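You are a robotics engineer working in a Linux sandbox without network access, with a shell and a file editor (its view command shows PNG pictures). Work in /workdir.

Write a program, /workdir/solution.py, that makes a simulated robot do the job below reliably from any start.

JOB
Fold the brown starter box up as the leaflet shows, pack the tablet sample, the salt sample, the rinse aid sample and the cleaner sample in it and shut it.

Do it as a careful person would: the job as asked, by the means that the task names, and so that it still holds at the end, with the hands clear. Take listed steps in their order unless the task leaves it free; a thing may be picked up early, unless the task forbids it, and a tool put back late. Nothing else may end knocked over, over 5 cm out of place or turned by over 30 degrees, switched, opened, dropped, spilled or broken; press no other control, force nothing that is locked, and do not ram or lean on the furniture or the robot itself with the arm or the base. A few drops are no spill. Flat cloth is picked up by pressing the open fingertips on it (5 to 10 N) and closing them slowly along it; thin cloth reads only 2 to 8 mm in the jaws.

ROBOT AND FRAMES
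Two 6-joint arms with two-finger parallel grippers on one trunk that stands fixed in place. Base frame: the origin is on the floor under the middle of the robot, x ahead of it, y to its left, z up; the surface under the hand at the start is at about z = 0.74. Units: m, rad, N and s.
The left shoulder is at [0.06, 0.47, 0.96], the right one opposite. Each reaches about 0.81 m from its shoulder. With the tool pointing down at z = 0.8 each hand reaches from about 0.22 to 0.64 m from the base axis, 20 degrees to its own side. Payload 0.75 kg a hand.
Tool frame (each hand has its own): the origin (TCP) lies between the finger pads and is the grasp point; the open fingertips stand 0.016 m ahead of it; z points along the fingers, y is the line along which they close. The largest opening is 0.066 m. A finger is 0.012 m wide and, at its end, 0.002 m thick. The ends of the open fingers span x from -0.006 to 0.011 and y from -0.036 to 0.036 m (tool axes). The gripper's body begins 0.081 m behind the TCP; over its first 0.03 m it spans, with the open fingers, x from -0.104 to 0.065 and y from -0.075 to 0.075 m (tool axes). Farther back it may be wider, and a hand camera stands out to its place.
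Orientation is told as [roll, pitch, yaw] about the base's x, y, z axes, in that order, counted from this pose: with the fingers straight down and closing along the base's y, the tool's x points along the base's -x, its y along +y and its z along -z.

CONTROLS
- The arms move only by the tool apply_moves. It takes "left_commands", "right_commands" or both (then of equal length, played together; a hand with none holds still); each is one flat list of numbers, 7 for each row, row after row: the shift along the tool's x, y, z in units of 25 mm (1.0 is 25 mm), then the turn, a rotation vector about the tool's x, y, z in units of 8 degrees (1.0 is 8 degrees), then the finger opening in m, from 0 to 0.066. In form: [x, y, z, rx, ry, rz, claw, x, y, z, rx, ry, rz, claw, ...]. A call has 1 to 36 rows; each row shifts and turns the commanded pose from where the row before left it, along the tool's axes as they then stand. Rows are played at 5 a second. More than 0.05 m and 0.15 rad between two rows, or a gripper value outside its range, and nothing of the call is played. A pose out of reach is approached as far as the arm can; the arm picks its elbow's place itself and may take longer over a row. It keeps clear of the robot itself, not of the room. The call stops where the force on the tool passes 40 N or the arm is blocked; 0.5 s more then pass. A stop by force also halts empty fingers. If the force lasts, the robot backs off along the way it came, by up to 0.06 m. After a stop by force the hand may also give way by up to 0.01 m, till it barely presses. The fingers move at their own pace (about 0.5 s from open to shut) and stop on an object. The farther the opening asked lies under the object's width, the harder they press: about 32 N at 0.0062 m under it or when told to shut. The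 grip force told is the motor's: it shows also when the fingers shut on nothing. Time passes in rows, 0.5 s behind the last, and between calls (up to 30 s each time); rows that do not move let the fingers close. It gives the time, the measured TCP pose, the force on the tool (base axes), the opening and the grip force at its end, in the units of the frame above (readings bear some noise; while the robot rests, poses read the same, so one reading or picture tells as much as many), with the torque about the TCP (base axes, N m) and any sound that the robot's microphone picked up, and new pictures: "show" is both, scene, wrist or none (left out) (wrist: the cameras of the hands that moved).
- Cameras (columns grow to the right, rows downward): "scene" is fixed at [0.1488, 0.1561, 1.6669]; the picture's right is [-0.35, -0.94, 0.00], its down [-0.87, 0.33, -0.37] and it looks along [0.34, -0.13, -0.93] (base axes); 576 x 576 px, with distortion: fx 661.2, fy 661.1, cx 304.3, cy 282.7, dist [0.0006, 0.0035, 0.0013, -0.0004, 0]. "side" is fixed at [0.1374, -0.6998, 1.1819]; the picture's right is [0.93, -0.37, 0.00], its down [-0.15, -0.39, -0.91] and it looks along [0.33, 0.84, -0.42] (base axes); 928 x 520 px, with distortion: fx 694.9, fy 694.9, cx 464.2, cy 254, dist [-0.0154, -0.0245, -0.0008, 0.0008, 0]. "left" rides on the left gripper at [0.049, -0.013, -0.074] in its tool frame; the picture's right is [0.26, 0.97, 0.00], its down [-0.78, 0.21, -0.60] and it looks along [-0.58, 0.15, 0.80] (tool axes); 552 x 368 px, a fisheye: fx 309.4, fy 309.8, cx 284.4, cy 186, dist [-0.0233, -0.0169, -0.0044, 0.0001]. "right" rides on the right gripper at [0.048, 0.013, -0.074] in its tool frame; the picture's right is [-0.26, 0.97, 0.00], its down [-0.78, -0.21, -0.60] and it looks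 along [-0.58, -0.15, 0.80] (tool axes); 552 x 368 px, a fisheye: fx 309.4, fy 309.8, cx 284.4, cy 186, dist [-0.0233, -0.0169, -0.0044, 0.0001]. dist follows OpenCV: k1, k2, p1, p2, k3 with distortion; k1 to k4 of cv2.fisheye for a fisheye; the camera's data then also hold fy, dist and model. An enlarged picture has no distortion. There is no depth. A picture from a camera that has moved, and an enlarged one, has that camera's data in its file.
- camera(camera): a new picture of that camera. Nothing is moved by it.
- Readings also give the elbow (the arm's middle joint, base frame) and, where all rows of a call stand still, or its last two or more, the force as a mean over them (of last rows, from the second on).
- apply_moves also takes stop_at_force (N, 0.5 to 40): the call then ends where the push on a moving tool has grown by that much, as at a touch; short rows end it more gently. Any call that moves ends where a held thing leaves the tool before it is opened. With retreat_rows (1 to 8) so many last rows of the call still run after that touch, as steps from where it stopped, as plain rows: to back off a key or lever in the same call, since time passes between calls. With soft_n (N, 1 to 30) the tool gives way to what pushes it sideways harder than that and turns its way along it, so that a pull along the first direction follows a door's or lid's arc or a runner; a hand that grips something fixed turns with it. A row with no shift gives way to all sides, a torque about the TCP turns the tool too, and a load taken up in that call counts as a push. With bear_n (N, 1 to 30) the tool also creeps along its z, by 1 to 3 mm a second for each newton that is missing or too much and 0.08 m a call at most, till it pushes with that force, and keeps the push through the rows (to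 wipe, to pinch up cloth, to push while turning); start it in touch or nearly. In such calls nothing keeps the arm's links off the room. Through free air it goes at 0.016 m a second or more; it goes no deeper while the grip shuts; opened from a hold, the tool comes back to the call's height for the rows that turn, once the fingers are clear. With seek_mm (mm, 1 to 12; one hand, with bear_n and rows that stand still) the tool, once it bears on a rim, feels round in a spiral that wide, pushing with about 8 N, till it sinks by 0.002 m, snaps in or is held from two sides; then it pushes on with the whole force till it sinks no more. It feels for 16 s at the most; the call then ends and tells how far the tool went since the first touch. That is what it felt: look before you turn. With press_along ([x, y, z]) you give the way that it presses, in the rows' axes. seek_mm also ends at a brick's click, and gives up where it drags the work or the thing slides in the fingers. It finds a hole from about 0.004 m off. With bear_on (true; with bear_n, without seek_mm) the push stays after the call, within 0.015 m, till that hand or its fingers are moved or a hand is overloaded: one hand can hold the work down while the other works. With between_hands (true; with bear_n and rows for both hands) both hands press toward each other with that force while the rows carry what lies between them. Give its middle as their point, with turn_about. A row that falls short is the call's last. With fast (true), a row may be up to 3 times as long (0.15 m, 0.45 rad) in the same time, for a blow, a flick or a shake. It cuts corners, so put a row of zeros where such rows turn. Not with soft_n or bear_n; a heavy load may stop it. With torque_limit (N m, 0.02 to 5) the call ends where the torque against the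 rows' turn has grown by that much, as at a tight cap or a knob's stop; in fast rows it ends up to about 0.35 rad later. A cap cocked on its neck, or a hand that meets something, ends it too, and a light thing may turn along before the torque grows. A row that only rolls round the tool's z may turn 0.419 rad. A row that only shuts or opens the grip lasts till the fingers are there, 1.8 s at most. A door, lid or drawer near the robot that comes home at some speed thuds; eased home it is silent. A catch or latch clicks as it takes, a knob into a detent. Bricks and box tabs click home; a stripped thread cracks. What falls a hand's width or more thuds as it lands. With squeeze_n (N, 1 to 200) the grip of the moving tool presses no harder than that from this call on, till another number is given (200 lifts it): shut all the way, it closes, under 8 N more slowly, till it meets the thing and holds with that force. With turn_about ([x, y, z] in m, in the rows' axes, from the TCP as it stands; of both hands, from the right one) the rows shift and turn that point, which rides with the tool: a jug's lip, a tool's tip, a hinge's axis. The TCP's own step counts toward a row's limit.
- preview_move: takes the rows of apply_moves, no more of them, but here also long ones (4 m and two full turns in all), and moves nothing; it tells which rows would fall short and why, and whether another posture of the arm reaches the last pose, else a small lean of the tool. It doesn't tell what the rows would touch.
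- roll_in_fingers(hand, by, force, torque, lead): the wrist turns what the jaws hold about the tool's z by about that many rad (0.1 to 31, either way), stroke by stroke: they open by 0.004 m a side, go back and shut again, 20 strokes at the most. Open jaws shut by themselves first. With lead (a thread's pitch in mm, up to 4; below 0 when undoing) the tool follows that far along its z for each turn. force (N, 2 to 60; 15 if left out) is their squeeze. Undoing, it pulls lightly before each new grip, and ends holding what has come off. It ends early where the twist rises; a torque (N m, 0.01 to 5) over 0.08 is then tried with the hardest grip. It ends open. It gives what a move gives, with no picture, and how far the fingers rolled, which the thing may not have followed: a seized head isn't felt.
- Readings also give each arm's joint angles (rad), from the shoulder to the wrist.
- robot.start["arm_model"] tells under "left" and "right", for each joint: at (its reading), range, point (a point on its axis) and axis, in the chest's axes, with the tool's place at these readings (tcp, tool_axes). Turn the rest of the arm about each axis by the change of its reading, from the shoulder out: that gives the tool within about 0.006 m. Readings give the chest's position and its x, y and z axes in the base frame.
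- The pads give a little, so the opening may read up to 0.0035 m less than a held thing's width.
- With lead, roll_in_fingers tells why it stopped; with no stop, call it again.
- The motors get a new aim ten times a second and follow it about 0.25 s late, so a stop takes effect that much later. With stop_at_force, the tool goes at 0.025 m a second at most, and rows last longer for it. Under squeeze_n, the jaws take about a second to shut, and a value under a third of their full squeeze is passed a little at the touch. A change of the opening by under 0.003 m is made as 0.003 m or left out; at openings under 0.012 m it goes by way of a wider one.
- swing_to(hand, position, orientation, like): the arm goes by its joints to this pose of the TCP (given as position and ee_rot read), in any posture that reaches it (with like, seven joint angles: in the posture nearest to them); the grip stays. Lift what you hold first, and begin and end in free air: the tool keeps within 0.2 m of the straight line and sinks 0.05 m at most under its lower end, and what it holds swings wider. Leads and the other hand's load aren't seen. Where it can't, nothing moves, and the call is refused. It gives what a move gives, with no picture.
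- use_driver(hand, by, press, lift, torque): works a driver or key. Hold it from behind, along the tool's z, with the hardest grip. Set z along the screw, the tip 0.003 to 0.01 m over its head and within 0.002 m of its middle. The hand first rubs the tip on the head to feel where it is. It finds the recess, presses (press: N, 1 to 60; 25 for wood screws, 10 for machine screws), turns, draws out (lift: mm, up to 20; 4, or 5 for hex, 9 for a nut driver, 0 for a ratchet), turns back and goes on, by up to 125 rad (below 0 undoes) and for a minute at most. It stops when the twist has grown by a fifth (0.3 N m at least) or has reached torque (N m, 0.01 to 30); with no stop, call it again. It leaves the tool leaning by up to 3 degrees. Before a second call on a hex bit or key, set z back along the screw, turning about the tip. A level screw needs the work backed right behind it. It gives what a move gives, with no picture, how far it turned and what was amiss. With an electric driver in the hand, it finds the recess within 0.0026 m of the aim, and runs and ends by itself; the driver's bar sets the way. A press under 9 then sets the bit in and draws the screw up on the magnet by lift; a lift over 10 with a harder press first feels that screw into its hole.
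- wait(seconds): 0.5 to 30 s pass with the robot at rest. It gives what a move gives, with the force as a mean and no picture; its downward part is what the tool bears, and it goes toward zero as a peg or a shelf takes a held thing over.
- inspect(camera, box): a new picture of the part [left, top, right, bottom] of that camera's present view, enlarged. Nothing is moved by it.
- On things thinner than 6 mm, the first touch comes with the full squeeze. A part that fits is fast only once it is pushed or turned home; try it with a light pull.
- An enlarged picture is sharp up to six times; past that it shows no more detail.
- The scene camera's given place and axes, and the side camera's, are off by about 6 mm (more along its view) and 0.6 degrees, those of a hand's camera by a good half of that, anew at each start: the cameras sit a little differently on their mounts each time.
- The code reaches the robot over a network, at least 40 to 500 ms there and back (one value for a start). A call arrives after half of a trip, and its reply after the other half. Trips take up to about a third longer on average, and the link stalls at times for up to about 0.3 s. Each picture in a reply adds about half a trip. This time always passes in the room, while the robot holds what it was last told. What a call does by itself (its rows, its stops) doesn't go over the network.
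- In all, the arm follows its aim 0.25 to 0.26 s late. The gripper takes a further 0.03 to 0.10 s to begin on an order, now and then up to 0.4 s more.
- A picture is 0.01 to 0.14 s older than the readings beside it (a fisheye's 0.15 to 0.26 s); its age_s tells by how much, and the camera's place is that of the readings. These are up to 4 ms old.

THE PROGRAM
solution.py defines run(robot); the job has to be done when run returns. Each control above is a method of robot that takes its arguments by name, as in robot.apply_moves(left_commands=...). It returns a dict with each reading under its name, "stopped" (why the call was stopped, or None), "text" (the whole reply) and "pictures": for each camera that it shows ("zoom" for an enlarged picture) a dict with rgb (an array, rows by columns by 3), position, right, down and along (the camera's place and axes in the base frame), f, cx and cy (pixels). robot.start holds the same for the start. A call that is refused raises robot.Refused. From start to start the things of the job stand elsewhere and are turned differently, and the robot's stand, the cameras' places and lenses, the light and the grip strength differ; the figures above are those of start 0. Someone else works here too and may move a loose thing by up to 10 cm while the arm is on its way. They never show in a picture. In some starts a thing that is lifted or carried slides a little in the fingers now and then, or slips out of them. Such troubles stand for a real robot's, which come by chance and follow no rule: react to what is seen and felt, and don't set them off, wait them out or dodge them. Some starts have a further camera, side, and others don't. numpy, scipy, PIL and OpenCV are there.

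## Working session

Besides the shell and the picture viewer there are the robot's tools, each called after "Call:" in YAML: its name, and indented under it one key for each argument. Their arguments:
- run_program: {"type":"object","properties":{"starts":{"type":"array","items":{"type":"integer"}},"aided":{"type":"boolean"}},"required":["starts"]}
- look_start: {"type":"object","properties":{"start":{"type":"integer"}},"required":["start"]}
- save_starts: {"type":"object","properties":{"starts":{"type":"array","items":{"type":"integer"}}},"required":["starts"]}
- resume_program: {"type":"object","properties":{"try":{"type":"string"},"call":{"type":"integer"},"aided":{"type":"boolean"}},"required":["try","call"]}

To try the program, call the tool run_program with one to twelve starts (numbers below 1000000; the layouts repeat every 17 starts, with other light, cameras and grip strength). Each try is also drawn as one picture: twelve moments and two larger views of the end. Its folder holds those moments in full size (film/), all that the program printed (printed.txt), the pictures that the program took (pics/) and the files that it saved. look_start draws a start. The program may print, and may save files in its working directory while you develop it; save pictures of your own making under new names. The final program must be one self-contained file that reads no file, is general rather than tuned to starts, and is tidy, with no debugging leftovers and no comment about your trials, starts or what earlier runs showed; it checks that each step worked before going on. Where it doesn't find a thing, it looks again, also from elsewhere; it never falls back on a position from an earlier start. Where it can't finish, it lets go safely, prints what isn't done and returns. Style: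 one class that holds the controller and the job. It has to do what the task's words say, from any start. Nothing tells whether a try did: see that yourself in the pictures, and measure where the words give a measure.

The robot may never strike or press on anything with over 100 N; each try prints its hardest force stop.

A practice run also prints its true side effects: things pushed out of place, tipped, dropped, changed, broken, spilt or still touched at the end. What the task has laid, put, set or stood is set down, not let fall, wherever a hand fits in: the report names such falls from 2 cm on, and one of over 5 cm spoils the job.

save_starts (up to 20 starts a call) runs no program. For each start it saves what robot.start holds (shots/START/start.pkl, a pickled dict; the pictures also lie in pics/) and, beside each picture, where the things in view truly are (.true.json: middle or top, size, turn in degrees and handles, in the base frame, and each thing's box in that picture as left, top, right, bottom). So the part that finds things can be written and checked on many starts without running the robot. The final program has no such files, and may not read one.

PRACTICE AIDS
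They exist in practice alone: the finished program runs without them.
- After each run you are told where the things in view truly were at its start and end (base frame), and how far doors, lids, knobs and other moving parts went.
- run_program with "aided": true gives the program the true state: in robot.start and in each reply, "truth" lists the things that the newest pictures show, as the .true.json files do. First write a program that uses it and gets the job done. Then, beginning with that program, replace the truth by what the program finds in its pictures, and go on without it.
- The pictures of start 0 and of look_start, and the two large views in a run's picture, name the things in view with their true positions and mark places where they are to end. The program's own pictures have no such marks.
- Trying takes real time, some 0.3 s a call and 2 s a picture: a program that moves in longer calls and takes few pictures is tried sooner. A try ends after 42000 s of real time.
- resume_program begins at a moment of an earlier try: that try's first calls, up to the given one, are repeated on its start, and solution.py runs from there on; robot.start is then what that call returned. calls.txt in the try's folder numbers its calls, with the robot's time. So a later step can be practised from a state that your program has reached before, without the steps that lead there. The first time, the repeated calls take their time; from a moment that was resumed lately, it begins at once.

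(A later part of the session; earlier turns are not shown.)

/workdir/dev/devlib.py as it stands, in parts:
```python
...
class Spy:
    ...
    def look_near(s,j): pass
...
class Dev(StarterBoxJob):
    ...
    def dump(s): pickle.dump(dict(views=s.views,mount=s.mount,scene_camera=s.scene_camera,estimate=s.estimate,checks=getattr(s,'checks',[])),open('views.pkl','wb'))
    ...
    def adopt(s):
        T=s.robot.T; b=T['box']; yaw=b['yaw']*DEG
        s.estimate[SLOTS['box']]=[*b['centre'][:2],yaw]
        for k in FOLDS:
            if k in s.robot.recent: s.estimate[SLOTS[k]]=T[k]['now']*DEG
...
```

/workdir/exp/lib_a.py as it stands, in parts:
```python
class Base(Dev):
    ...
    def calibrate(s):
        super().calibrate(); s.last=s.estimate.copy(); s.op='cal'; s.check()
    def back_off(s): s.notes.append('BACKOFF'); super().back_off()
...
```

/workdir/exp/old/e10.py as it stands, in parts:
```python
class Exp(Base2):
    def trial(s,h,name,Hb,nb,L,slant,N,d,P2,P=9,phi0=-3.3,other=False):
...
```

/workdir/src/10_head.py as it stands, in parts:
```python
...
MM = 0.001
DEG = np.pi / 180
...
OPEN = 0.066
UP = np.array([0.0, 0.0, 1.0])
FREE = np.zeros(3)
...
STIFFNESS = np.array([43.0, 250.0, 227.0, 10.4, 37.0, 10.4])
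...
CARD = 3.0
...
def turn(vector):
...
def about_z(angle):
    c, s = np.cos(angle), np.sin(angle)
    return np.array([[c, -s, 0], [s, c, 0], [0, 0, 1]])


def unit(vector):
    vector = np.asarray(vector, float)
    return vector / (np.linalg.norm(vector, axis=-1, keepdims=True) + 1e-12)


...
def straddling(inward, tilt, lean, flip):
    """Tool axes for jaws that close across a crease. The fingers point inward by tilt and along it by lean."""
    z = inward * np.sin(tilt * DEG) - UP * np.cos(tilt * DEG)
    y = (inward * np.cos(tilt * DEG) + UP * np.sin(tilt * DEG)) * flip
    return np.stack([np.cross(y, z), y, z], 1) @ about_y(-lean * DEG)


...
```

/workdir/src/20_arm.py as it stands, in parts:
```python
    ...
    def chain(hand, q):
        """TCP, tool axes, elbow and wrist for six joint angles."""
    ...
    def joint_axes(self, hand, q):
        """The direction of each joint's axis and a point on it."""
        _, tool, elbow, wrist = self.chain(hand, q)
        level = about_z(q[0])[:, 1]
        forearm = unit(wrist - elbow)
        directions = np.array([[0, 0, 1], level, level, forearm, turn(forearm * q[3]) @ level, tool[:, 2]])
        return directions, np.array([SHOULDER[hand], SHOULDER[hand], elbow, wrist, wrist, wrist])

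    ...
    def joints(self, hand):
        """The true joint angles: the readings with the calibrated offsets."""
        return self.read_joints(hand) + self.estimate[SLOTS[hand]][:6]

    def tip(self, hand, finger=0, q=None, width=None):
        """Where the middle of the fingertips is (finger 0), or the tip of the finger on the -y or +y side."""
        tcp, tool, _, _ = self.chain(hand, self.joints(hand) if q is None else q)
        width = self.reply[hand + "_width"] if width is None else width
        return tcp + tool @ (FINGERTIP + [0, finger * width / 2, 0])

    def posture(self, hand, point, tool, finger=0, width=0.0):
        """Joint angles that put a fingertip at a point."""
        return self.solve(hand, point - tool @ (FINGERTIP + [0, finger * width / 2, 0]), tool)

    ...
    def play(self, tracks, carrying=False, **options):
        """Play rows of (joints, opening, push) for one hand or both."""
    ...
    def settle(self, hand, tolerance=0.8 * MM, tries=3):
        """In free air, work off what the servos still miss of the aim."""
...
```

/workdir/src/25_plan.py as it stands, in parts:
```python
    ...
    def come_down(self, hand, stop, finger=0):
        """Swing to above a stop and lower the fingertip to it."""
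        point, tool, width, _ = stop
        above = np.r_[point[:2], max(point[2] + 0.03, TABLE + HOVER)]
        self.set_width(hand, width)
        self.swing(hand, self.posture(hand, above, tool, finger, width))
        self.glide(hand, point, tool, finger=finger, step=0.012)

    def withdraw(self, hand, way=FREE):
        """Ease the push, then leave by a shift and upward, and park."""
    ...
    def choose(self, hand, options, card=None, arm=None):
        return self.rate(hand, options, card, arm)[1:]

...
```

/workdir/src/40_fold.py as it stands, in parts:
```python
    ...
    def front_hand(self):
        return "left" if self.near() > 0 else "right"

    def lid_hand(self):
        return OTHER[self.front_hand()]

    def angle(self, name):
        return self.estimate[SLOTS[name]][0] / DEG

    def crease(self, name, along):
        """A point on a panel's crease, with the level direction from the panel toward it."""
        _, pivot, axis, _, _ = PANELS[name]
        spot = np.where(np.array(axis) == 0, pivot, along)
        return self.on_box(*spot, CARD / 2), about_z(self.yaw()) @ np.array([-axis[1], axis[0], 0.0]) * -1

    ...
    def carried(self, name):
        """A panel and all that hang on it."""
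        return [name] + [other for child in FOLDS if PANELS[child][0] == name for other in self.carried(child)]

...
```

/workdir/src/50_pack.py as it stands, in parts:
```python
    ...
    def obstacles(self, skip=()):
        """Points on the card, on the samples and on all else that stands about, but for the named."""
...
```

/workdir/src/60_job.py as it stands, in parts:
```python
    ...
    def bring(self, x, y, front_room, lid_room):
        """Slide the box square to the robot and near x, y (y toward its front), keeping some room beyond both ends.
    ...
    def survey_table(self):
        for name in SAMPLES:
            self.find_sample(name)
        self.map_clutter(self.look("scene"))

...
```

```bash
cd /workdir; cat src/30_vision* src/35_things*
```

```text
    # ------------------------------------------------------------------ cameras

    @staticmethod
    def given_camera(picture):
        left, _, right = np.linalg.svd(np.stack([picture["right"], picture["down"], picture["along"]], 1))
        return np.array(picture["position"], float), left @ right

    @staticmethod
    def lens(picture, points):
        """Pixels of points given in the camera's axes."""
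        x, y, z = points[..., 0], points[..., 1], points[..., 2]
        if picture.get("model") == "fisheye":
            radius = np.hypot(x, y) + 1e-12
            angle = np.minimum(np.arctan2(radius, z), 1.4)
            scale = angle * np.polyval(np.r_[picture["dist"][::-1], 1], angle ** 2) / radius
            a, b = x * scale, y * scale
        else:
            a, b = x / z, y / z
            if picture.get("model") == "radial":
                k1, k2, p1, p2, k3 = picture["dist"]
                r2 = a * a + b * b
                scale = 1 + r2 * (k1 + r2 * (k2 + r2 * k3))
                a, b = (a * scale + 2 * p1 * a * b + p2 * (r2 + 2 * a * a),
                        b * scale + p1 * (r2 + 2 * b * b) + 2 * p2 * a * b)
        return np.stack([picture["cx"] + picture["f"] * a, picture["cy"] + picture.get("fy", picture["f"]) * b], -1)

    def wrist_mount(self, hand, estimate):
        place, axes = self.mount[hand]
        values = estimate[SLOTS[hand]]
        return place + values[6:9], turn(values[9:12]) @ axes

    def camera_pose(self, view, estimate=None):
        estimate = self.estimate if estimate is None else estimate
        name = view["camera"]
        values = estimate[SLOTS[name]]
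        if name == "scene":
            place, axes = self.given_camera(self.scene_camera)
            return place + values[:3], turn(values[3:]) @ axes
        tcp, tool, _, _ = self.chain(name, view["joints"][name] + values[:6])
        place, axes = self.wrist_mount(name, estimate)
        return tcp + tool @ place, tool @ axes

    def project(self, view, points, estimate=None):
        place, axes = self.camera_pose(view, estimate)
        return self.lens(view, (points - place) @ axes)

    def as_view(self, camera, picture):
        """A picture together with the arms' readings, and the maps that edges are sought in."""
        view = dict(picture, camera=camera)
        view["joints"] = {hand: self.read_joints(hand) for hand in HANDS}
        view["widths"] = {hand: self.reply[hand + "_width"] for hand in HANDS}
        colour = cv2.GaussianBlur(np.asarray(picture["rgb"], np.float32), (0, 0), 0.7)
        view["brown"] = (colour[..., 0] - colour[..., 2]) / (colour.sum(-1) + 60)
        view["light"] = np.log(colour.mean(-1) + 12)
        return view

    def look(self, camera, point=None, size=None):
        """A new view; of the scene camera, with a point, enlarged to the square of that size around it."""
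        if point is None:
            return self.as_view(camera, self.robot.camera(camera=camera)["pictures"][camera])
        whole = dict(self.scene_camera, camera="scene")
        height, width = whole["rgb"].shape[:2]
        u, v = self.project(whole, np.asarray(point))
        half = min(size / 2 * whole["f"] / np.linalg.norm(point - whole["position"]), min(width, height) / 2)
        u, v = np.clip(u, half, width - half), np.clip(v, half, height - half)
        box = [int(u - half), int(v - half), int(u + half), int(v + half)]
        return self.as_view("scene", self.robot.inspect(camera="scene", box=box)["pictures"]["zoom"])

    @staticmethod
    def sample(image, pixels):
        pixels = pixels.astype(np.float32)
        return cv2.remap(image, pixels[..., 0], pixels[..., 1], cv2.INTER_LINEAR, borderMode=cv2.BORDER_REPLICATE)

    def hidden_by_arms(self, view):
        """The pixels that the robot's own arms may cover."""
        mask = np.zeros(view["brown"].shape, np.uint8)
        place, axes = self.camera_pose(view)
        for hand in HANDS:
            q = view["joints"][hand] + self.estimate[SLOTS[hand]][:6]
            parts = self.arm_parts(hand, q, view["widths"][hand])
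            if hand == view["camera"]:
                parts = [piece for finger in parts[:2] for piece in (finger[:8], finger[4:])]
            for part in parts:
                local = (np.vstack([part, ((part[:, None] + part) / 2).reshape(-1, 3)]) - place) @ axes
                local = local[local[:, 2] > 0.004]
                if len(local) > 2:
                    pixels = np.clip(self.lens(view, local), -4000, 4000).astype(np.int32)
                    cv2.fillConvexPoly(mask, cv2.convexHull(pixels), 1)
        mask = cv2.dilate(mask, np.ones((7, 7), np.uint8))
        mask[:3], mask[-3:], mask[:, :3], mask[:, -3:] = 1, 1, 1, 1
        if view.get("model") == "fisheye":
            v, u = np.indices(mask.shape)
            mask[np.hypot(u - view["cx"], v - view["cy"]) > 0.95 * view["f"]] = 1
        return mask.astype(np.float32)

    # ------------------------------------------------------------------ the box as a model

    @staticmethod
    def cut_edges():
        """Points along the cut edges of each panel, with their outward directions."""
        edges = {}
        for name, (_, _, _, corners, cuts) in PANELS.items():
            corners = np.array(corners, float)
            points, normals = [], []
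            for cut in cuts:
                a, b = corners[int(cut, 16)], corners[(int(cut, 16) + 1) % len(corners)]
                normal = unit([b[1] - a[1], a[0] - b[0], 0])
                normal *= np.sign(normal[:2] @ ((a + b) / 2 - corners.mean(0)))
                count = max(1, int(np.linalg.norm(b - a) / 4))
                for share in (np.arange(count) + 0.5) / count:
                    points.append([*(a + (b - a) * share), 0])
                    normals.append(normal)
            if points:
                edges[name] = np.array(points) * MM, np.array(normals)
        return edges

    def panel_frames(self, estimate=None):
        """For each panel, the shift and the turn that take its flat coordinates into the room."""
        estimate = self.estimate if estimate is None else estimate
        x, y, yaw = estimate[SLOTS["box"]]
        frames = {"base": (np.array([x, y, TABLE + CARD * MM / 2]), about_z(yaw))}
        for name in FOLDS:
            parent, pivot, axis, _, _ = PANELS[name]
            pivot = np.array([*pivot, 0]) * MM
            fold = turn(np.array([*axis, 0]) * estimate[SLOTS[name]][0])
            shift, axes = frames[parent]
            frames[name] = shift + axes @ (pivot - fold @ pivot), axes @ fold
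        return frames

    def on_box(self, x, y, z):
        """A point given in mm in the box's axes, z counted from the table."""
        place = self.estimate[SLOTS["box"]]
        return np.array([place[0], place[1], TABLE]) + about_z(place[2]) @ np.array([x, y, z]) * MM

    def in_box(self, point):
        place = self.estimate[SLOTS["box"]]
        return (point - [place[0], place[1], TABLE]) @ about_z(place[2]) / MM

    def yaw(self):
        return self.estimate[SLOTS["box"]][2]

    def covered(self, points, eye, frames, skip):
        """Which points lie behind a panel as seen from eye."""
        hidden = np.zeros(len(points), bool)
        for name, (shift, axes) in frames.items():
            if name == skip:
                continue
            local, origin = (points - shift) @ axes / MM, (eye - shift) @ axes / MM
            behind = local[:, 2] * np.sign(origin[2]) < 0
            share = origin[2] / np.where(behind, origin[2] - local[:, 2], 1)
            hit = origin[:2] + (local[:, :2] - origin[:2]) * share[:, None]
            hull = cv2.convexHull(np.array(PANELS[name][3], np.float32))[:, 0]
            along = unit(np.roll(hull, -1, 0) - hull)
            offset = hit[:, None] - hull
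            inside = (along[:, 0] * offset[..., 1] - along[:, 1] * offset[..., 0]).min(1) > -2
            hidden |= behind & inside
        return hidden

    def seek_steps(self, view, pixels, normals, reach, image, least, mask=None):
        """Along each normal, the strongest drop of the image within reach; tells where and whether found."""
        steps = np.arange(-reach - 3, reach + 3.1, 0.5)
        line = pixels[:, None] + normals[:, None] * steps[:, None]
        profile = self.sample(image, line)
        drop = cv2.GaussianBlur(profile[:, :-4] - profile[:, 4:], (5, 1), 1.0)
        if mask is not None:
            blocked = self.sample(mask, line)
            drop[blocked[:, :-4] + blocked[:, 4:] > 0] = 0
        peak = np.zeros(drop.shape, bool)
        peak[:, 1:-1] = (drop[:, 1:-1] >= drop[:, :-2]) & (drop[:, 1:-1] > drop[:, 2:])
        best = np.argmax(drop * peak / (1 + (steps[2:-2] / reach) ** 2), 1).clip(1, drop.shape[1] - 2)
        a, b, c = (drop[np.arange(len(best)), best + k] for k in (-1, 0, 1))
        offset = steps[best + 2] + 0.25 * np.clip((a - c) / np.minimum(a + c - 2 * b, -1e-9), -1, 1)
        return pixels + normals * offset[:, None], b > least

    def image_normals(self, view, local, along, outward):
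        """Pixels of edge points in the camera's axes, and the outward normals of the edges in the picture."""
        pixels = self.lens(view, local)
        tangent = unit(self.lens(view, local + along * 1e-4) - pixels)
        normals = np.stack([tangent[:, 1], -tangent[:, 0]], 1)
        side = ((self.lens(view, local + outward * 1e-4) - pixels) * normals).sum(1)
        return pixels, normals * np.sign(side)[:, None], np.abs(side) / 0.1

    def match_card(self, view, reach):
        """Pair the visible cut edges of the model with edges in the picture."""
        eye, camera = self.camera_pose(view)
        frames = self.panel_frames()
        mask = self.hidden_by_arms(view)
        names, flat, world, along, outward = [], [], [], [], []
        for name, (points, normals) in self.edges.items():
            shift, axes = frames[name]
            face = np.sign((eye - shift) @ axes[:, 2]) * CARD * MM / 2
            points = points + [0, 0, face]
            spots = shift + points @ axes.T
            free = ~self.covered(spots, eye, frames, name)
            beyond = spots + normals @ axes.T * 4 * MM + unit(spots - eye) * 0.3
            free &= ~self.covered(beyond, eye, frames, name)
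            names += [name] * free.sum()
            flat.append(points[free])
            world.append(spots[free])
            outward.append(normals[free] @ axes.T)
            along.append(np.cross(axes[:, 2], outward[-1]))
        names, flat = np.array(names), np.vstack(flat)
        local = (np.vstack(world) - eye) @ camera
        pixels, normals, scale = self.image_normals(view, local, np.vstack(along) @ camera, np.vstack(outward) @ camera)
        seen = (local[:, 2] > 0.02) & (self.sample(mask, pixels[None])[0] == 0)
        if not seen.any():
            return None
        targets, found = self.seek_steps(view, pixels[seen], normals[seen], reach, view["brown"], 0.025, mask)
        names, flat = names[seen], flat[seen]
        groups = [(name, np.flatnonzero(names == name)) for name in np.unique(names)]

        def misses(estimate):
            spots, placed = np.empty_like(flat), self.panel_frames(estimate)
            for name, rows in groups:
                spots[rows] = placed[name][0] + flat[rows] @ placed[name][1].T
            return ((self.project(view, spots, estimate) - targets) * normals[seen]).sum(1)

        return dict(misses=misses, found=found, names=names, targets=targets, weight=1.0, view=view)

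    def match_fingers(self, view, reach):
        """Pair the outlines of a hand's own fingertips with the picture: this ties its camera to them."""
        hand = view["camera"]
        points, along = [], []
        for side in (-1, 1):
            for a, b in np.array(FINGER_OUTLINE) * MM:
                for share in np.linspace(0.15, 0.9, 6):
                    points.append((a + (b - a) * share + [0, view["widths"][hand] / 2, 0]) * [1, side, 1])
                    along.append(unit(b - a) * [1, side, 1])
        points, along = np.array(points), np.array(along)
        place, axes = self.wrist_mount(hand, self.estimate)
        inside = np.array([1.0, 36.5, 5.0]) * MM * np.c_[np.ones(36), np.sign(points[:, 1]), np.ones(36)]
        pixels, normals, _ = self.image_normals(view, (points - place) @ axes, along @ axes, (points - inside) @ axes)
        targets, found = self.seek_steps(view, pixels, normals, min(reach, 25), -view["light"], 0.15)

        def misses(estimate):
            place, axes = self.wrist_mount(hand, estimate)
            return ((self.lens(view, (points - place) @ axes) - targets) * normals).sum(1)

        return dict(misses=misses, found=found, names=np.array(["finger"] * 36), targets=targets, weight=0.5, view=view)

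    def refine(self, views, free, reaches, prior=None, spread=None, fingers=False):
        """Move the free unknowns till the model's edges lie on those in the views; returns the last pairing."""
        index = np.arange(len(SPREAD))
        columns = np.concatenate([index[SLOTS[name]] for name in free])
        prior = self.estimate.copy() if prior is None else prior
        spread = SPREAD if spread is None else spread
        matches = []
        for reach in reaches:
            matches = [self.match_card(view, reach) for view in views]
            if fingers:
                matches += [self.match_fingers(view, reach) for view in views if view["camera"] in free[:2]
                            and view["camera"] != "scene"]
            matches = [match for match in matches if match and match["found"].any()]
            scale = max(0.7, reach / 6)
            for match in matches:
                base = match["misses"](self.estimate)
                idle = np.concatenate([index[SLOTS[name]] for name in ("left", "right", "scene")
                                       if name != match["view"]["camera"]])
                match["slope"] = np.stack([base * 0 if column in idle else
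                                           (match["misses"](self.estimate + 1e-5 * (index == column)) - base) / 1e-5
                                           for column in columns], 1)
            for _ in range(4):
                normal = np.diag(spread[columns] ** -2.0)
                pull = (self.estimate - prior)[columns] * spread[columns] ** -2.0
                for match in matches:
                    misses = match["misses"](self.estimate)
                    weights = match["weight"] * match["found"] / (1 + (misses / scale) ** 2) / (3 * scale) ** 2
                    normal += match["slope"].T @ (match["slope"] * weights[:, None])
                    pull += match["slope"].T @ (weights * misses)
                self.estimate[columns] -= np.linalg.solve(normal, pull)
        for match in matches:
            match["good"] = match["found"] & (np.abs(match["misses"](self.estimate)) < 1.5)
        return matches

    @staticmethod
    def agreement(matches):
        """The share of the model's visible edge points that the pictures bear out."""
        return sum(match["good"].sum() for match in matches) / max(30, sum(len(match["good"]) for match in matches))

    def table_map(self, view, image, height, cell, x_range=(0.12, 0.86), y_range=(-0.55, 0.55)):
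        """An image redrawn as a map of the level at that height above the table: rows along x, columns along y."""
        x, y = np.meshgrid(np.arange(*x_range, cell), np.arange(*y_range, cell), indexing="ij")
        pixels = self.project(view, np.stack([x, y, np.full_like(x, TABLE + height)], -1))
        inside = ((pixels > 0) & (pixels < np.array(image.shape[1::-1]) - 1)).all(-1)
        return self.sample(image, pixels), inside, x, y

    def spot_blank(self, view):
        """Search the whole table for the outline of the flat blank."""
        cell = 0.004
        brown, inside, x, y = self.table_map(view, view["brown"], 0.0, cell, (0.0, 0.86), (-0.7, 0.7))
        inside &= self.table_map(view, self.hidden_by_arms(view), 0.0, cell, (0.0, 0.86), (-0.7, 0.7))[0] == 0
        low, high = np.percentile(brown[inside & (x > 0.3) & (x < 0.65) & (np.abs(y) < 0.22)], (15, 85))
        card = (np.clip((brown - (low + high) / 2) / (high - low) * 4, -1, 1) * (inside & (x > 0.22))).astype(np.float32)
        best = (-np.inf,)
        for yaw in np.arange(0, 360, 3) * DEG:
            shape = np.zeros((131, 131), np.uint8)
            for _, _, _, corners, _ in PANELS.values():
                corners = (np.array(corners) - [0, 59]) @ about_z(yaw)[:2, :2].T * MM / cell + 65
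                cv2.fillPoly(shape, [np.round(corners[:, ::-1] * 8).astype(np.int32)], 1, shift=3)
            pattern = 2.0 * shape - cv2.dilate(shape, np.ones((9, 9), np.uint8))
            pattern -= 0.7 * cv2.erode(shape, np.ones((9, 9), np.uint8))
            score = cv2.filter2D(card, -1, pattern.astype(np.float32), borderType=cv2.BORDER_CONSTANT)
            at = np.unravel_index(score.argmax(), score.shape)
            best = max(best, (score[at], *(np.array([x[at], y[at]]) - about_z(yaw)[:2, 1] * 0.059), wrap(yaw)))
        self.estimate[SLOTS["box"]] = best[1:]
        return self.agreement(self.refine([view], ["box"], (10, 6, 4, 3)))

    def survey_postures(self, hand):
        """Postures that show the blank to a hand's camera while they exercise every joint."""
        side, middle = SIDE[hand], self.on_box(0, 50, 0)
        for heading, tilt, roll, distance in ((50, 8, -110, 0.17), (95, 35, -130, 0.13), (50, 42, -70, 0.13),
                                              (5, 35, -10, 0.13), (50, 0, -10, 0.10), (100, 35, -20, 0.16),
                                              (50, 40, 40, 0.19), (5, 30, 100, 0.12), (50, 8, 100, 0.18),
                                              (95, 30, 70, 0.12)):
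            tool = attitude(-side * heading, tilt, -side * roll)
            point = middle - tool[:, 2] * distance
            point[0] = max(point[0], 0.29)
            point[2] = max(point[2], TABLE + 0.11)
            for _ in range(20):
                q = self.posture(hand, point, tool)
                if self.in_range(q) and q[2] > 0.6:
                    yield q
                    break
                point = point + unit((SHOULDER[hand] - point) * [0.3, 1, 0]) * 0.012

    def calibrate(self):
        """Find the blank, and from views of it the true joint angles and the true places of the cameras."""
        for hand in HANDS:
            self.swing(hand, self.parked(hand))
        self.spot_blank(self.look("scene"))
        views = [self.look("scene", self.on_box(0, 59, 0), 0.56)]
        for hand in HANDS:
            for q in self.survey_postures(hand):
                self.swing(hand, q)
                self.reply = self.robot.wait(seconds=0.5)
                views.append(self.look(hand))
            self.swing(hand, self.parked(hand))
        return self.fit_survey(views)

    def fit_survey(self, views):
        prior = np.zeros(len(SPREAD))
        prior[SLOTS["box"]] = self.estimate[SLOTS["box"]]
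        matches = self.refine(views, ["left", "right", "scene", "box"], (60, 45, 30, 18, 10, 6, 4, 3), prior, fingers=True)
        for hand in HANDS:
            self.aim[hand] = self.aim[hand] + self.estimate[SLOTS[hand]][:6]
        return matches


    # ------------------------------------------------------------------ the samples and whatever else stands about

    @staticmethod
    def tints(view):
        """The log of red and of blue over green, counted from the grey of the room, and the brightness."""
        colour = cv2.GaussianBlur(np.asarray(view["rgb"], np.float32), (0, 0), 0.8) + 4
        tint, bright = np.log(colour[..., ::2] / colour[..., 1:2]), colour.mean(-1)
        grey = (bright > 45) & (bright < 220) & (np.linalg.norm(tint - [0.02, -0.08], axis=-1) < 0.16)
        return (tint - np.median(np.vstack([tint[grey], [(0.02, -0.08)] * 500]), 0)).astype(np.float32), bright

    def on_level(self, view, pixel, height):
        """The point at a height above the table that a pixel shows."""
        eye, axes = self.camera_pose(view)
        ray = np.array([0.0, 0.0, 1.0])
        for _ in range(25):
            ray = unit(ray + np.r_[(pixel - self.lens(view, ray)) / view["f"] * 0.8, 0] * ray[2])
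        ray = axes @ ray
        return eye + ray * (TABLE + height - eye[2]) / min(ray[2], -0.05)

    def floor_at(self, point):
        x, y, _ = self.in_box(np.r_[point[:2], TABLE])
        return CARD * MM * (abs(x) < 91 and -71 < y < 250)

    def block(self, place, size):
        """The corners of a sample at a place (x, y, yaw)."""
        return np.r_[place[:2], TABLE + self.floor_at(place)] + (CORNERS * size * MM) @ about_z(place[2]).T

    def fit_block(self, view, votes, middle, size):
        """The place at which a block's outline takes in the most votes, and how well it then covers them."""
        def outline(place):
            mask = np.zeros(votes.shape, np.uint8)
            pixels = np.clip(self.project(view, self.block(place, size)), -2000, 2000)
            return cv2.fillConvexPoly(mask, cv2.convexHull(np.round(pixels * 16).astype(np.int32)), 1, shift=4)

        def loss(place):
            return -cv2.mean(votes, outline(place))[0]

        place = min((np.r_[middle[:2], yaw] for yaw in np.arange(0, 180, 15) * DEG), key=loss)
        for step in (4, 1.5):
            simplex = place + np.vstack([np.zeros(3), np.diag([MM, MM, 2 * DEG]) * step])
            place = minimize(loss, place, method="Nelder-Mead", options=dict(initial_simplex=simplex, maxfev=60)).x
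        inside = outline(place) > 0
        around = cv2.distanceTransform((~inside).astype(np.uint8), cv2.DIST_L2, 3) < 0.35 * np.sqrt(inside.sum())
        return place, (votes[inside] > 0).sum() / max(1, (inside | around & (votes > 0)).sum())

    def blobs_of(self, view, colour):
        """Patches of a tint, at several depths of it: the middle, the area, how pale it is and each pixel's vote for it."""
        tint, bright = self.tints(view)
        along = tint @ unit(colour) / np.linalg.norm(colour)
        across = np.abs(tint @ (unit(colour)[::-1] * [1, -1])) / np.linalg.norm(colour)
        hidden = self.hidden_by_arms(view) > 0
        for depth in (0.4, 0.52, 0.7):
            blobs = ((along > depth) & (across < 0.3 * along + 0.05) & (bright > 18) & ~hidden).astype(np.uint8)
            blobs = cv2.morphologyEx(blobs, cv2.MORPH_CLOSE, np.ones((3, 3), np.uint8))
            blobs = cv2.morphologyEx(blobs, cv2.MORPH_OPEN, np.ones((3, 3), np.uint8))
            _, labels, stats, middles = cv2.connectedComponentsWithStats(blobs)
            for label in np.flatnonzero(stats[1:, cv2.CC_STAT_AREA] > 60) + 1:
                hull = cv2.convexHull(cv2.findNonZero((labels == label).astype(np.uint8)))
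                filled = cv2.fillConvexPoly(np.zeros_like(blobs), hull, 1) > 0
                lettering = filled & (bright > np.median(bright[labels == label]))
                votes = np.where(hidden, 0, np.where((blobs > 0) | lettering, 1, np.where(filled, -0.3, -1)))
                pale = max(0, 0.8 - np.percentile(along[labels == label], 70))
                yield middles[label], filled.sum(), pale, votes.astype(np.float32)

    def spot_sample(self, view, name, near=None, within=0.03):
        """The best match in a view for a sample that lies flat or on its side: (quality, place, size)."""
        (length, width, height), colour, _ = SAMPLES[name]
        best = (0.0, None, None)
        for pixel, area, pale, votes in self.blobs_of(view, colour):
            middle = self.on_level(view, pixel, 0.012)
            outline = self.project(view, self.block(middle, (length, width, height))).astype(np.float32)
            if (0.3 < area / (cv2.contourArea(cv2.convexHull(outline)) + 1) < 2.2 and 0.2 < middle[0] < 0.85
                    and abs(middle[1]) < 0.5 and (near is None or np.linalg.norm(middle[:2] - near[:2]) < within)):
                for size, doubt in (((length, width, height), pale), ((length, height, width), pale + 0.08)):
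                    if best[0] < 0.93 - doubt:
                        place, quality = self.fit_block(view, votes, middle, size)
                        best = max(best, (quality - doubt, place, size), key=lambda match: match[0])
        return best

    def map_clutter(self, view):
        """Points on all coloured or black things on the table, but for the box and the samples."""
        tint, bright = self.tints(view)
        area = dict(height=0.012, cell=0.004, x_range=(0.27, 0.76), y_range=(-0.46, 0.46))
        colour, inside, x, y = self.table_map(view, np.linalg.norm(tint, axis=-1), **area)
        bright = self.table_map(view, bright, **area)[0]
        known = self.hidden_by_arms(view).astype(np.uint8)
        shapes = [shift + np.c_[PANELS[name][3], np.zeros(len(PANELS[name][3]))] * MM @ axes.T
                  for name, (shift, axes) in self.panel_frames().items()]
        for shape in shapes + [self.block(place, size) for place, size in self.samples.values()]:
            cv2.fillConvexPoly(known, cv2.convexHull(self.project(view, shape).round().astype(np.int32)), 1)
        inside &= self.table_map(view, cv2.dilate(known, np.ones((9, 9), np.uint8)), **area)[0] == 0
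        things = inside & ((colour > 0.2) | (bright < 0.4 * np.median(bright[inside & (np.abs(y) < 0.25)])))
        things = cv2.morphologyEx(things.astype(np.uint8), cv2.MORPH_OPEN, np.ones((3, 3), np.uint8))
        rim = (things > cv2.erode(things, np.ones((3, 3), np.uint8))) & (x > 0.305)
        self.clutter = np.vstack([np.c_[x[rim], y[rim], np.full(rim.sum(), TABLE + z)] for z in (0.015, 0.04)])
```

```bash
cd /workdir; cat exp/lib_a.py exp/all.py exp/six.py exp/a.py dev/mk.py dev/last.sh dev/logs.sh; ls start0/pics; ls runs/072_start3
```

```text
class Base(Dev):
    verbose=0; only=None; cracks=False; aided=True
    def __init__(s,*a): super().__init__(*a); s.sidecam=getattr(s,'sidecam',None); s.notes=[]; s.checks=[]; s.ops=getattr(s,'ops',0)
    def note_choice(s,hand,cost,finger,stops,poses,lacks):
        if s.verbose: log('  choice',hand,'cost %.0f'%cost,'lacks',lacks.round(0),'at',s.in_box(stops[0][0]).round(0),'z',(stops[0][1][:,2]@about_z(s.yaw())).round(2),'q',np.degrees(poses[0][0]).round(0))
        if cost>15 and cost<250 or lacks.sum()>4: s.notes.append('%s%.0f%s'%(hand[0],cost,lacks.round().astype(int).tolist() if lacks.sum()>1 else ''))
    def peek(s,P=None,size=.2):
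        s.look('scene',s.on_box(0,0,0) if P is None else P,size); f=s.robot.fresh
        return {k:round(x['now']) for k,x in f.items() if 'now' in x and abs(x['now'])>1.5 and (s.only is None or k in s.only)}
    def trace(s,hand,stops,finger=0,step=.005,most=5.0,extra=FREE):
        for st in stops:
            extra=super().trace(hand,[st],finger,step,most,extra)
            if s.verbose>2: s.side(st[0],.2)
            if s.verbose: log('    ',s.in_box(st[0]).round(0),'lag',((st[0]-s.tip(hand,finger))@about_z(s.yaw())/MM).round(0),'x',(extra@about_z(s.yaw())).round(1),'w%.0f'%(s.reply[hand+'_width']*1e3),'F',np.round(s.reply[hand+'_contact_force']).astype(int),'q',np.degrees(s.aim[hand]).round().astype(int),s.peek(st[0]) if s.verbose>1 else '')
        if s.aided and s.doubtful: s.notes.append('held '+' '.join('%s%d'%kv for kv in s.peek(stops[-1][0]).items() if kv[0] in s.doubtful))
        return extra
    def note_crack(s,h,a,P):
        s.notes.append('%.1f/%.0f/%.0f'%(s.reply[h+'_width']*1e3,s.reply[h+'_grip_force'],np.linalg.norm(s.reply[h+'_contact_force'])))
        if s.cracks: log('    crack',a,'P%.0f'%P,'w%.1f'%(s.reply[h+'_width']*1e3),'g%.0f'%s.reply[h+'_grip_force'],'F%.0f'%np.linalg.norm(s.reply[h+'_contact_force']),s.in_box(s.tip(h,-1)).round(1),s.in_box(s.tip(h,1)).round(1),s.peek(s.tip(h)),(np.array(s.robot.T['box']['centre'])*1e3).round().astype(int).tolist(),s.robot.T['box']['tilt'])
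        if s.cracks>1: s.side(s.tip(h),.13)
    def note_clamp(s,h,t): s.notes.append('%d:%.0f'%(t,s.reply[h+'_width']*1e3))
    def note_seen(s,n,q,p): s.notes.append('seen %.2f %s'%(q,None if p is None else ((p-s.samples[n][0])*[1e3,1e3,57]).round().astype(int).tolist()))
    def fit_box(s,views,names):
        before=s.estimate.copy(); s.robot.look_near(s); s.adopt()
        s.checks.append(dict(views=[i for i,v in enumerate(s.views) if any(v['rgb'] is w['rgb'] for w in views)],names=list(names),before=before,truth=s.estimate.copy(),fresh=set(s.robot.recent),op=s.op,samples=dict(s.samples)))
        s.robot.recent=set(); b=s.estimate[SLOTS['box']]; d=(b-before[SLOTS['box']]); d[2]=wrap(d[2])
        log('%2d c%d t%.0f %s'%(s.ops,s.robot.n,s.reply['time'],s.op),'|',' '.join(s.notes),'=>',' '.join('%s%.0f'%(k,s.angle(k)) for k in FOLDS if abs(s.estimate-s.last)[SLOTS[k]]>2*DEG),'@%.0f,%.0f,%.0f'%(b[0]*1e3,b[1]*1e3,b[2]/DEG) if s.op=='drag' or np.abs(d*[1e3,1e3,100]).max()>2.5 else '','d%s'%(d*[1e3,1e3,57]).round().astype(int).tolist() if np.abs(d*[1e3,1e3,100]).max()>2.5 else '')
        s.notes=[]; s.op=''
    def check(s):
        s.robot.recent=set(); super().check(); s.last=s.estimate.copy(); s.checkpoint(str(s.ops)); s.ops+=1
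    def calibrate(s):
        super().calibrate(); s.last=s.estimate.copy(); s.op='cal'; s.check()
    def back_off(s): s.notes.append('BACKOFF'); super().back_off()
def _tag(name):
    def f(s,*a,**k):
        s.op=' '.join([name]+[str(x) for x in a if isinstance(x,str) and x not in HANDS]); return getattr(StarterBoxJob,name)(s,*a,**k)
    setattr(Base,name,f)
for _n in('drag','crack','fold_over','fold_ear','roll_front','pack','pull_sample','raise_back','shut_lid'): _tag(_n)
def print(*a):
    if 'stopped' not in a[0]: log('   PRINT',*a)
class Exp(Base):
    def main(s):
        if not s.ops: s.calibrate(); s.survey_table()
        if s.angle('wing+')<12 and s.angle('wing-')<12: s.fold_tray()
        if s.angle('back')<10: s.fold_lid(); s.fill()
        s.shut(); log('DONE')
class Exp(Base):
    def note_crack(s,h,a,P):
        q=s.read_joints(h); tau=(s.solve(h,*s.sent[h])-q+SAG*s.weight_torque(h,q))*STIFFNESS
        s.notes.append('%.1f/%.0f'%(s.reply[h+'_width']*1e3,s.reply[h+'_grip_force']))
    def main(s):
        if not s.ops: s.calibrate(); s.survey_table()
        near, far = ("+", "-")[::s.near()]; F,B=s.front_hand(),s.lid_hand()
        for i,(x,hand,name,along,L,most) in enumerate(((.35,F,'side'+far,-35,.045,30),(.35,B,'wing'+far,196,.0375,30),(.385,B,'flap',0,.0365,30),(.395,F,'side'+near,-35,.045,30),(.395,F,'inner',0,.042,38),(.4,B,'wing'+near,196,.0375,30))):
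            if s.bring(x,.03,.19,.32): s.check()
            try: s.crack(hand,name,along,L,most)
            except Setback: s.back_off()
            s.check()
class Exp(Base):
    def note_crack(s,h,t,P):
        if t<4: return
        inward=s.crease('flap',0)[1]; f=1 if s.chain(h,s.joints(h))[1][:,1]@inward>0 else -1
        v=dict(s.wp,camera=h,joints={h:s.read_joints(h) for h in HANDS}); u,w=s.project(v,s.tip(h,-f)); s.robot.inspect(camera=h,box=[int(u-42),int(w-28),int(u+42),int(w+28)])
        a=s.robot.T['flap']['now']; d=s.tip(h,-f)-s.tip(h,f)
        log('%.1f a%.1f phi%.1f w%.1f g%.1f ov%.2f'%(t,a,np.degrees(np.arcsin(d[2]/np.linalg.norm(d))),s.reply[h+'_width']*1e3,s.reply[h+'_grip_force'],36.5*np.sin(a*DEG)-d[2]*1e3),s.robot.T['lid']['now'],s.robot.T['back']['now'],end=';') if 0 else s.notes.append('a%.1f/%.1f/w%.1f/g%.0f/ov%.1f'%(a,np.degrees(np.arcsin(d[2]/np.linalg.norm(d))),s.reply[h+'_width']*1e3,s.reply[h+'_grip_force'],36.5*np.sin(a*DEG)-d[2]*1e3))
    def main(s):
        s.wp={k:v for k,v in s.look('right').items() if k not in('brown','light')}
        s.STEPS=(-2,1,4,*np.arange(5,13,.4))
        s.crack('right','flap',0,.0365,14); s.check()
"""mk.py exp.py [run_dir checkpoint]: builds solution.py for a practice run"""
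import sys,glob,pickle,base64,zlib
src=''.join(open(f).read() for f in sorted(glob.glob('src/[1-8]*.py')))+open('dev/devlib.py').read()+''.join(open(f).read() for f in sorted(glob.glob('exp/lib_*.py')))+open(sys.argv[1]).read()
st='None'
if len(sys.argv)>2:
    d=glob.glob(f'runs/{sys.argv[2]}'+('' if '_' in sys.argv[2] else '*'))[0]; b=open(f'{d}/ck_{sys.argv[3]}.pkl','rb').read(); st=f'__import__("base64").b64decode({base64.b64encode(b)!r})'
    print('resume',d,'call',pickle.loads(b)['_n'])
src+=f'\ndef run(robot): devrun(robot,Exp,{st})\n'
compile(src,'s','exec'); open('solution.py','w').write(src)
#!/bin/bash
cd /workdir; d=$(ls -d runs/* | tail -1); echo $d; cut -c1-${1:-220} $d/log.txt
#!/bin/bash
# logs.sh n [width]
cd /workdir; for d in $(ls -d runs/* | tail -$1); do echo "== $d"; cut -c1-${2:-200} $d/log.txt; done
000_left.json
000_left.png
000_right.json
000_right.png
000_scene.json
000_scene.png
000_side.json
000_side.png
calls.txt
ck_2.pkl
film
film.png
log.txt
pics
printed.txt
solution.py
views.pkl
```

View /workdir/start0/pics/000_scene.png

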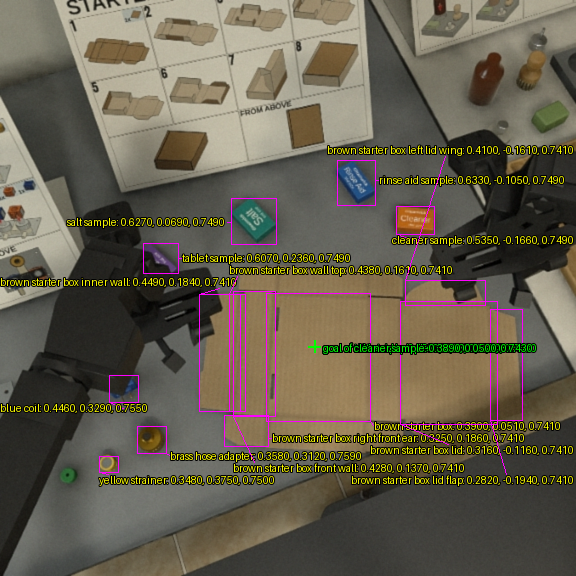

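```bash
cd /workdir; cat dev/devlib.py; cat > exp/six.py <<'EOF'
class Exp(Base):
    def crack2(self, hand, name, along, length, most, dig, want, press, squeeze, quick):
        hinge, inward = self.crease(name, along)
        inside, axis = min(OPEN - length - 0.006, 0.017), np.cross(UP, inward)
        options = []
        for flip in (1, -1):
            for lean in range(-32, 33, 2):
                slant = np.arcsin(straddling(inward, 0, lean, flip)[2] @ unit([4.8, 0, 0.4])) / DEG
                pivot = hinge + inward * inside + UP * (CARD / 2 + 4.8 * abs(np.sin(slant * DEG))) * MM
                options.append((abs(abs(slant) - want) , flip,
                                [(pivot, straddling(inward, tilt, lean, flip), OPEN - 0.005, FREE) for tilt in (0, -most)]))
        finger, stops, _ = self.choose(hand, options, self.obstacles(self.carried("front") + [name]))
        pivot, level = stops[0][:2]
        slant = np.arcsin(level[2] @ unit([4.8, 0, 0.4])) / DEG
        skew = 0.0
        def row(height, tip_up, width, inner=0.0, outer=0.0, order=None):
            tool = turn(axis * tip_up * DEG) @ about_z(skew) @ level
            q = self.posture(hand, pivot + UP * height * MM, tool, finger, width)
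            torque = np.cross(tool[:, 1] * finger * width / 2, UP * (outer - inner))
            return q + self.joint_axes(hand, q)[0] @ torque / STIFFNESS, order or width, -UP * (inner + outer)
        def stand():
            across = self.chain(hand, self.joints(hand))[1][:, 1] * finger
            return self.tip(hand, finger), np.arcsin(across @ axis), self.reply[hand + "_width"]
        def phi():
            return -np.arcsin(self.chain(hand, self.joints(hand))[1][2, 1] * finger) / DEG
        self.come_down(hand, (pivot + UP * 0.01, turn(axis * -5 * DEG) @ level, OPEN, FREE), finger)
        self.settle(hand)
        width = length + inside - 0.002
        track = [row(6, -5, OPEN), row(4, -5, OPEN, 0, 0.5), row(2.7, -5, OPEN, 0, 1.5)]
        track += [row(2.5, -5, gap, 0, 1.5) for gap in np.linspace(OPEN, width, 4)[1:]]
        track += [row(1, -4, width, 1, 2), row(0, -3.3, width, 4, 2.5), row(0, -3.1, width, 6, dig*.7)]
        self.doubtful = [name]
        R=self.trial=dict(name=name,far=(name[-1] in '+-') and (name[-1]=='+')!=(self.near()>0),dig=dig,want=want,slant=slant,press=press,squeeze=squeeze,quick=quick,finger=finger,lost=None,seq=[],before=self.angle(name),q=np.degrees(self.aim[hand]).round())
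        self.play({hand: track}, squeeze_n=squeeze)
        pivot, skew, width = stand(); R['phi0']=phi()
        order = width - 0.014
        self.play({hand: [row(0, -3.1, width, press, dig, self.width[hand])] * 2
                   + [row(0, -3.1, width - less * MM, press, dig, order) for less in (0.5, 1, 1, 1)]})
        tipped = -3.1; w0=self.reply[hand + "_width"]; R['phi1']=phi(); R['w0']=w0; R['w']=width; R['skew']=skew/DEG; R['F']=np.linalg.norm(self.reply[hand+'_contact_force'])
        for tip_up in ((-2, 4, 16, most) if quick else (-2, 1, 4, 7, 10, *range(14, most + 1, 4))):
            pivot, skew, width = stand()
            self.play({hand: [row(0, tipped + (tip_up - tipped) * share, width, press, -1.5, order) for share in (0.5, 1)]})
            R['seq'].append((tip_up,round(phi(),1),round(self.reply[hand + "_width"]*1e3,1),round(self.reply[hand + "_grip_force"],1)))
            tipped = tip_up
            if self.reply[hand + "_width"] < w0 - 0.005 and self.reply[hand + "_grip_force"] < 1.5:
                R['lost']=tip_up; break
        else:
            self.reply = self.robot.wait(seconds=2.5)
        pivot, skew, width = stand()
        self.play({hand: [row(0, tipped, width, 9, 0, order), row(0, tipped, min(width + 0.005, OPEN), 5),
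                          row(0, 0.8 * tipped, min(width + 0.01, OPEN), 2.5), row(1, 0.6 * tipped, OPEN),
                          row(3, 0.4 * tipped, OPEN), row(6, 0.2 * tipped, OPEN), row(12, 0, OPEN)]})
        self.withdraw(hand)
    def check(s):
        s.robot.recent=set(); s.robot.look_near(s); s.adopt(); s.doubtful=[]; s.last=s.estimate.copy(); s.ops+=1
    def main(s):
        import pickle
        if not s.ops: s.calibrate(); s.survey_table()
        rng=np.random.default_rng(int(abs(s.robot.start['left_position'][0])*1e6)+SEED); trials=[]
        near, far = ("+", "-")[::s.near()]; F,B=s.front_hand(),s.lid_hand()
        for i,(x,hand,name,along,L,most) in enumerate(((.355,F,'side'+far,-35,.045,26),(.355,B,'wing'+far,196,.0375,26),(.385,B,'flap',0,.0365,26),(.395,F,'side'+near,-35,.045,26),(.4,B,'wing'+near,196,.0375,26))):
            for k in range(5):
                if s.bring(x,.03,.19,.32): s.check()
                a=dict(dig=rng.choice([2.5,8]),want=rng.choice([0,10,22]),press=17,squeeze=rng.choice([7,12]),quick=rng.choice([0,1])); s.trial=dict(a,name=name)
                try: s.crack2(hand,name,along+(k%3-1)*6,L,most,**a)
                except Setback as e: s.trial['stop']=str(e); s.back_off()
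                s.check(); s.trial['rest']=s.angle(name); trials.append(s.trial); pickle.dump(trials,open('trials.pkl','wb'))
                if s.angle(name)>1.5: break
SEED=0
EOF
python3 dev/mk.py exp/six.py
```

```text
import pickle, builtins, time
np.set_printoptions(precision=2,suppress=True,linewidth=200)
_LOG=open('log.txt','w') if not globals().get('OFFLINE') else None
def log(*a): builtins.print(*a,file=_LOG,flush=True)
TN={'front wall':'front','wall top':'top','inner wall':'inner','back wall':'back','lid':'lid','lid flap':'flap'}
for _s,_m in(('right','+'),('left','-')): TN.update({_s+' side':'side'+_m,_s+' front ear':'ear'+_m,_s+' back ear':'rear'+_m,_s+' lid wing':'wing'+_m})
class Spy:
    def __init__(s,r,n=0): s.r=r; s.n=n; s.start=r.start; s.Refused=r.Refused; s.T={}; s.fresh={}; s.recent=set(); s.note(r.start)
    def look_near(s,j): pass
    def note(s,r):
        t=r.get('truth') or []
        if isinstance(t,dict): t=t['things']
        s.fresh={}
        for x in t:
            n=x['name'].replace('brown starter box ',''); s.fresh[TN.get(n,n.replace('brown starter ',''))]=x
        s.T.update(s.fresh); s.recent|=set(s.fresh)
    def __getattr__(s,k):
        def f(**a):
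            r=getattr(s.r,k)(**a); s.n+=1
            if r.get('pictures'): s.note(r)
            if r.get('stopped'): log('   STOP call',s.n,r['stopped'][:75])
            for l in r.get('text','').split('\n'):
                if any(w in l for w in('sound','heard','click','short','microphone','reach')): log('   TEXT call',s.n,l.replace('approached as far as the arm can','')[:130])
            return r
        return f
KEEP=('estimate','sent','aim','heading','trim','push','width','mount','scene_camera')
class Dev(StarterBoxJob):
    def __init__(s,robot,state=None):
        s.shots=0; s.views=[]
        if state is None: super().__init__(Spy(robot))
        else:
            st=pickle.loads(state); s.__dict__.update(st); s.robot=Spy(robot,st['_n']); s.robot.T={**st.get('_T',{}),**s.robot.T}; s.edges=s.cut_edges(); s.grids=s.panel_grids()
            s.scene_camera['rgb']=np.zeros((576,576,3),np.uint8)
    def checkpoint(s,name):
        st={k:v for k,v in s.__dict__.items() if k not in('robot','edges','grids','views','shots','checks')}; st['_n']=s.robot.n; st['_T']=s.robot.T
        st['scene_camera']={k:v for k,v in s.scene_camera.items() if k!='rgb'}; st['reply']={k:v for k,v in s.reply.items() if k not in('pictures','arm_model','truth')}
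        open(f'ck_{name}.pkl','wb').write(pickle.dumps(st))
    def as_view(s,camera,picture):
        v=super().as_view(camera,picture); s.views.append(dict({k:x for k,x in v.items() if k not in('brown','light')},T=dict(s.robot.T),fresh=list(s.robot.fresh),est=s.estimate.copy(),n=s.robot.n)); return v
    def dump(s): pickle.dump(dict(views=s.views,mount=s.mount,scene_camera=s.scene_camera,estimate=s.estimate,checks=getattr(s,'checks',[])),open('views.pkl','wb'))
    def rep(s,h,f=0,tag=''):
        q=s.joints(h); p=s.in_box(s.tip(h,f)); a=s.in_box(s.tip(h,f,s.aim[h],s.width[h]))
        log('t%.0f c%d'%(s.reply['time'],s.robot.n),tag,h,'aim',a.round(1),'tip',p.round(1),'dq',np.degrees(q-s.aim[h]).round(1),'F',s.reply[h+'_contact_force'],'w',s.reply[h+'_width'])
    def truth(s,P=None,size=0.36,tag=''):
        v=s.look('scene',s.on_box(0,0,0) if P is None else P,size); t=s.robot.fresh
        log('   TRUE',tag,{k:x['now'] for k,x in t.items() if 'now' in x and abs(x['now'])>0.5},[t['box'][k] for k in('centre','yaw','tilt')] if 'box' in t else ''); return v
    def adopt(s):
        T=s.robot.T; b=T['box']; yaw=b['yaw']*DEG
        s.estimate[SLOTS['box']]=[*b['centre'][:2],yaw]
        for k in FOLDS:
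            if k in s.robot.recent: s.estimate[SLOTS[k]]=T[k]['now']*DEG
    def side(s,P,size):
        c=s.sidecam; d=np.array(P)-c['position']; z=d@c['along']
        u=c['cx']+c['f']*(d@c['right'])/z; v=c['cy']+c['f']*(d@c['down'])/z
        H,W=520,928; hh=size/2*c['f']/z; hw=hh*W/H
        u=np.clip(u,hw,W-hw); v=np.clip(v,hh,H-hh)
        return s.robot.inspect(camera='side',box=[int(u-hw),int(v-hh),int(u+hw),int(v+hh)])
    def overlay(s,view,matches=(),scale=1,arms=False,wire=False):
        im=cv2.resize(np.ascontiguousarray(view['rgb'][:,:,::-1]),None,fx=scale,fy=scale,interpolation=cv2.INTER_CUBIC)
        px=lambda q:(int((q[0]+.5)*scale),int((q[1]+.5)*scale))
        if arms:
            m=cv2.resize(s.hidden_by_arms(view),None,fx=scale,fy=scale)>0.5; cs,_=cv2.findContours(m.astype(np.uint8),cv2.RETR_LIST,cv2.CHAIN_APPROX_NONE); cv2.drawContours(im,cs,-1,(255,255,0),1)
        if wire:
            for n,(sh,ax) in s.panel_frames().items():
                c=np.array(PANELS[n][3],float); c=np.vstack([np.linspace(a,b,6) for a,b in zip(c,np.roll(c,-1,0))]); P=sh+np.c_[c,c[:,0]*0]*MM@ax.T
                cv2.polylines(im,[np.array([px(q) for q in s.project(view,P)])],True,(255,255,255),1)
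        for m in matches:
            if m['view'] is view:
                for q,g,f in zip(m['targets'],m['good'],m['found']): cv2.circle(im,px(q),1,(0,255,0) if g else (0,0,255) if f else (255,0,0),-1)
        return im
def devrun(robot,cls,state=None):
    d=cls(robot,state)
    if state is None and 'side' in robot.start['pictures']: d.sidecam={k:v for k,v in robot.start['pictures']['side'].items() if k!='rgb'}
    try: d.main()
    except Exception:
        import traceback; log(traceback.format_exc()[-500:] if not isinstance(__import__('sys').exc_info()[1],Unfinished) else 'UNFINISHED'); builtins.print('EXC')
    finally: d.dump()
```

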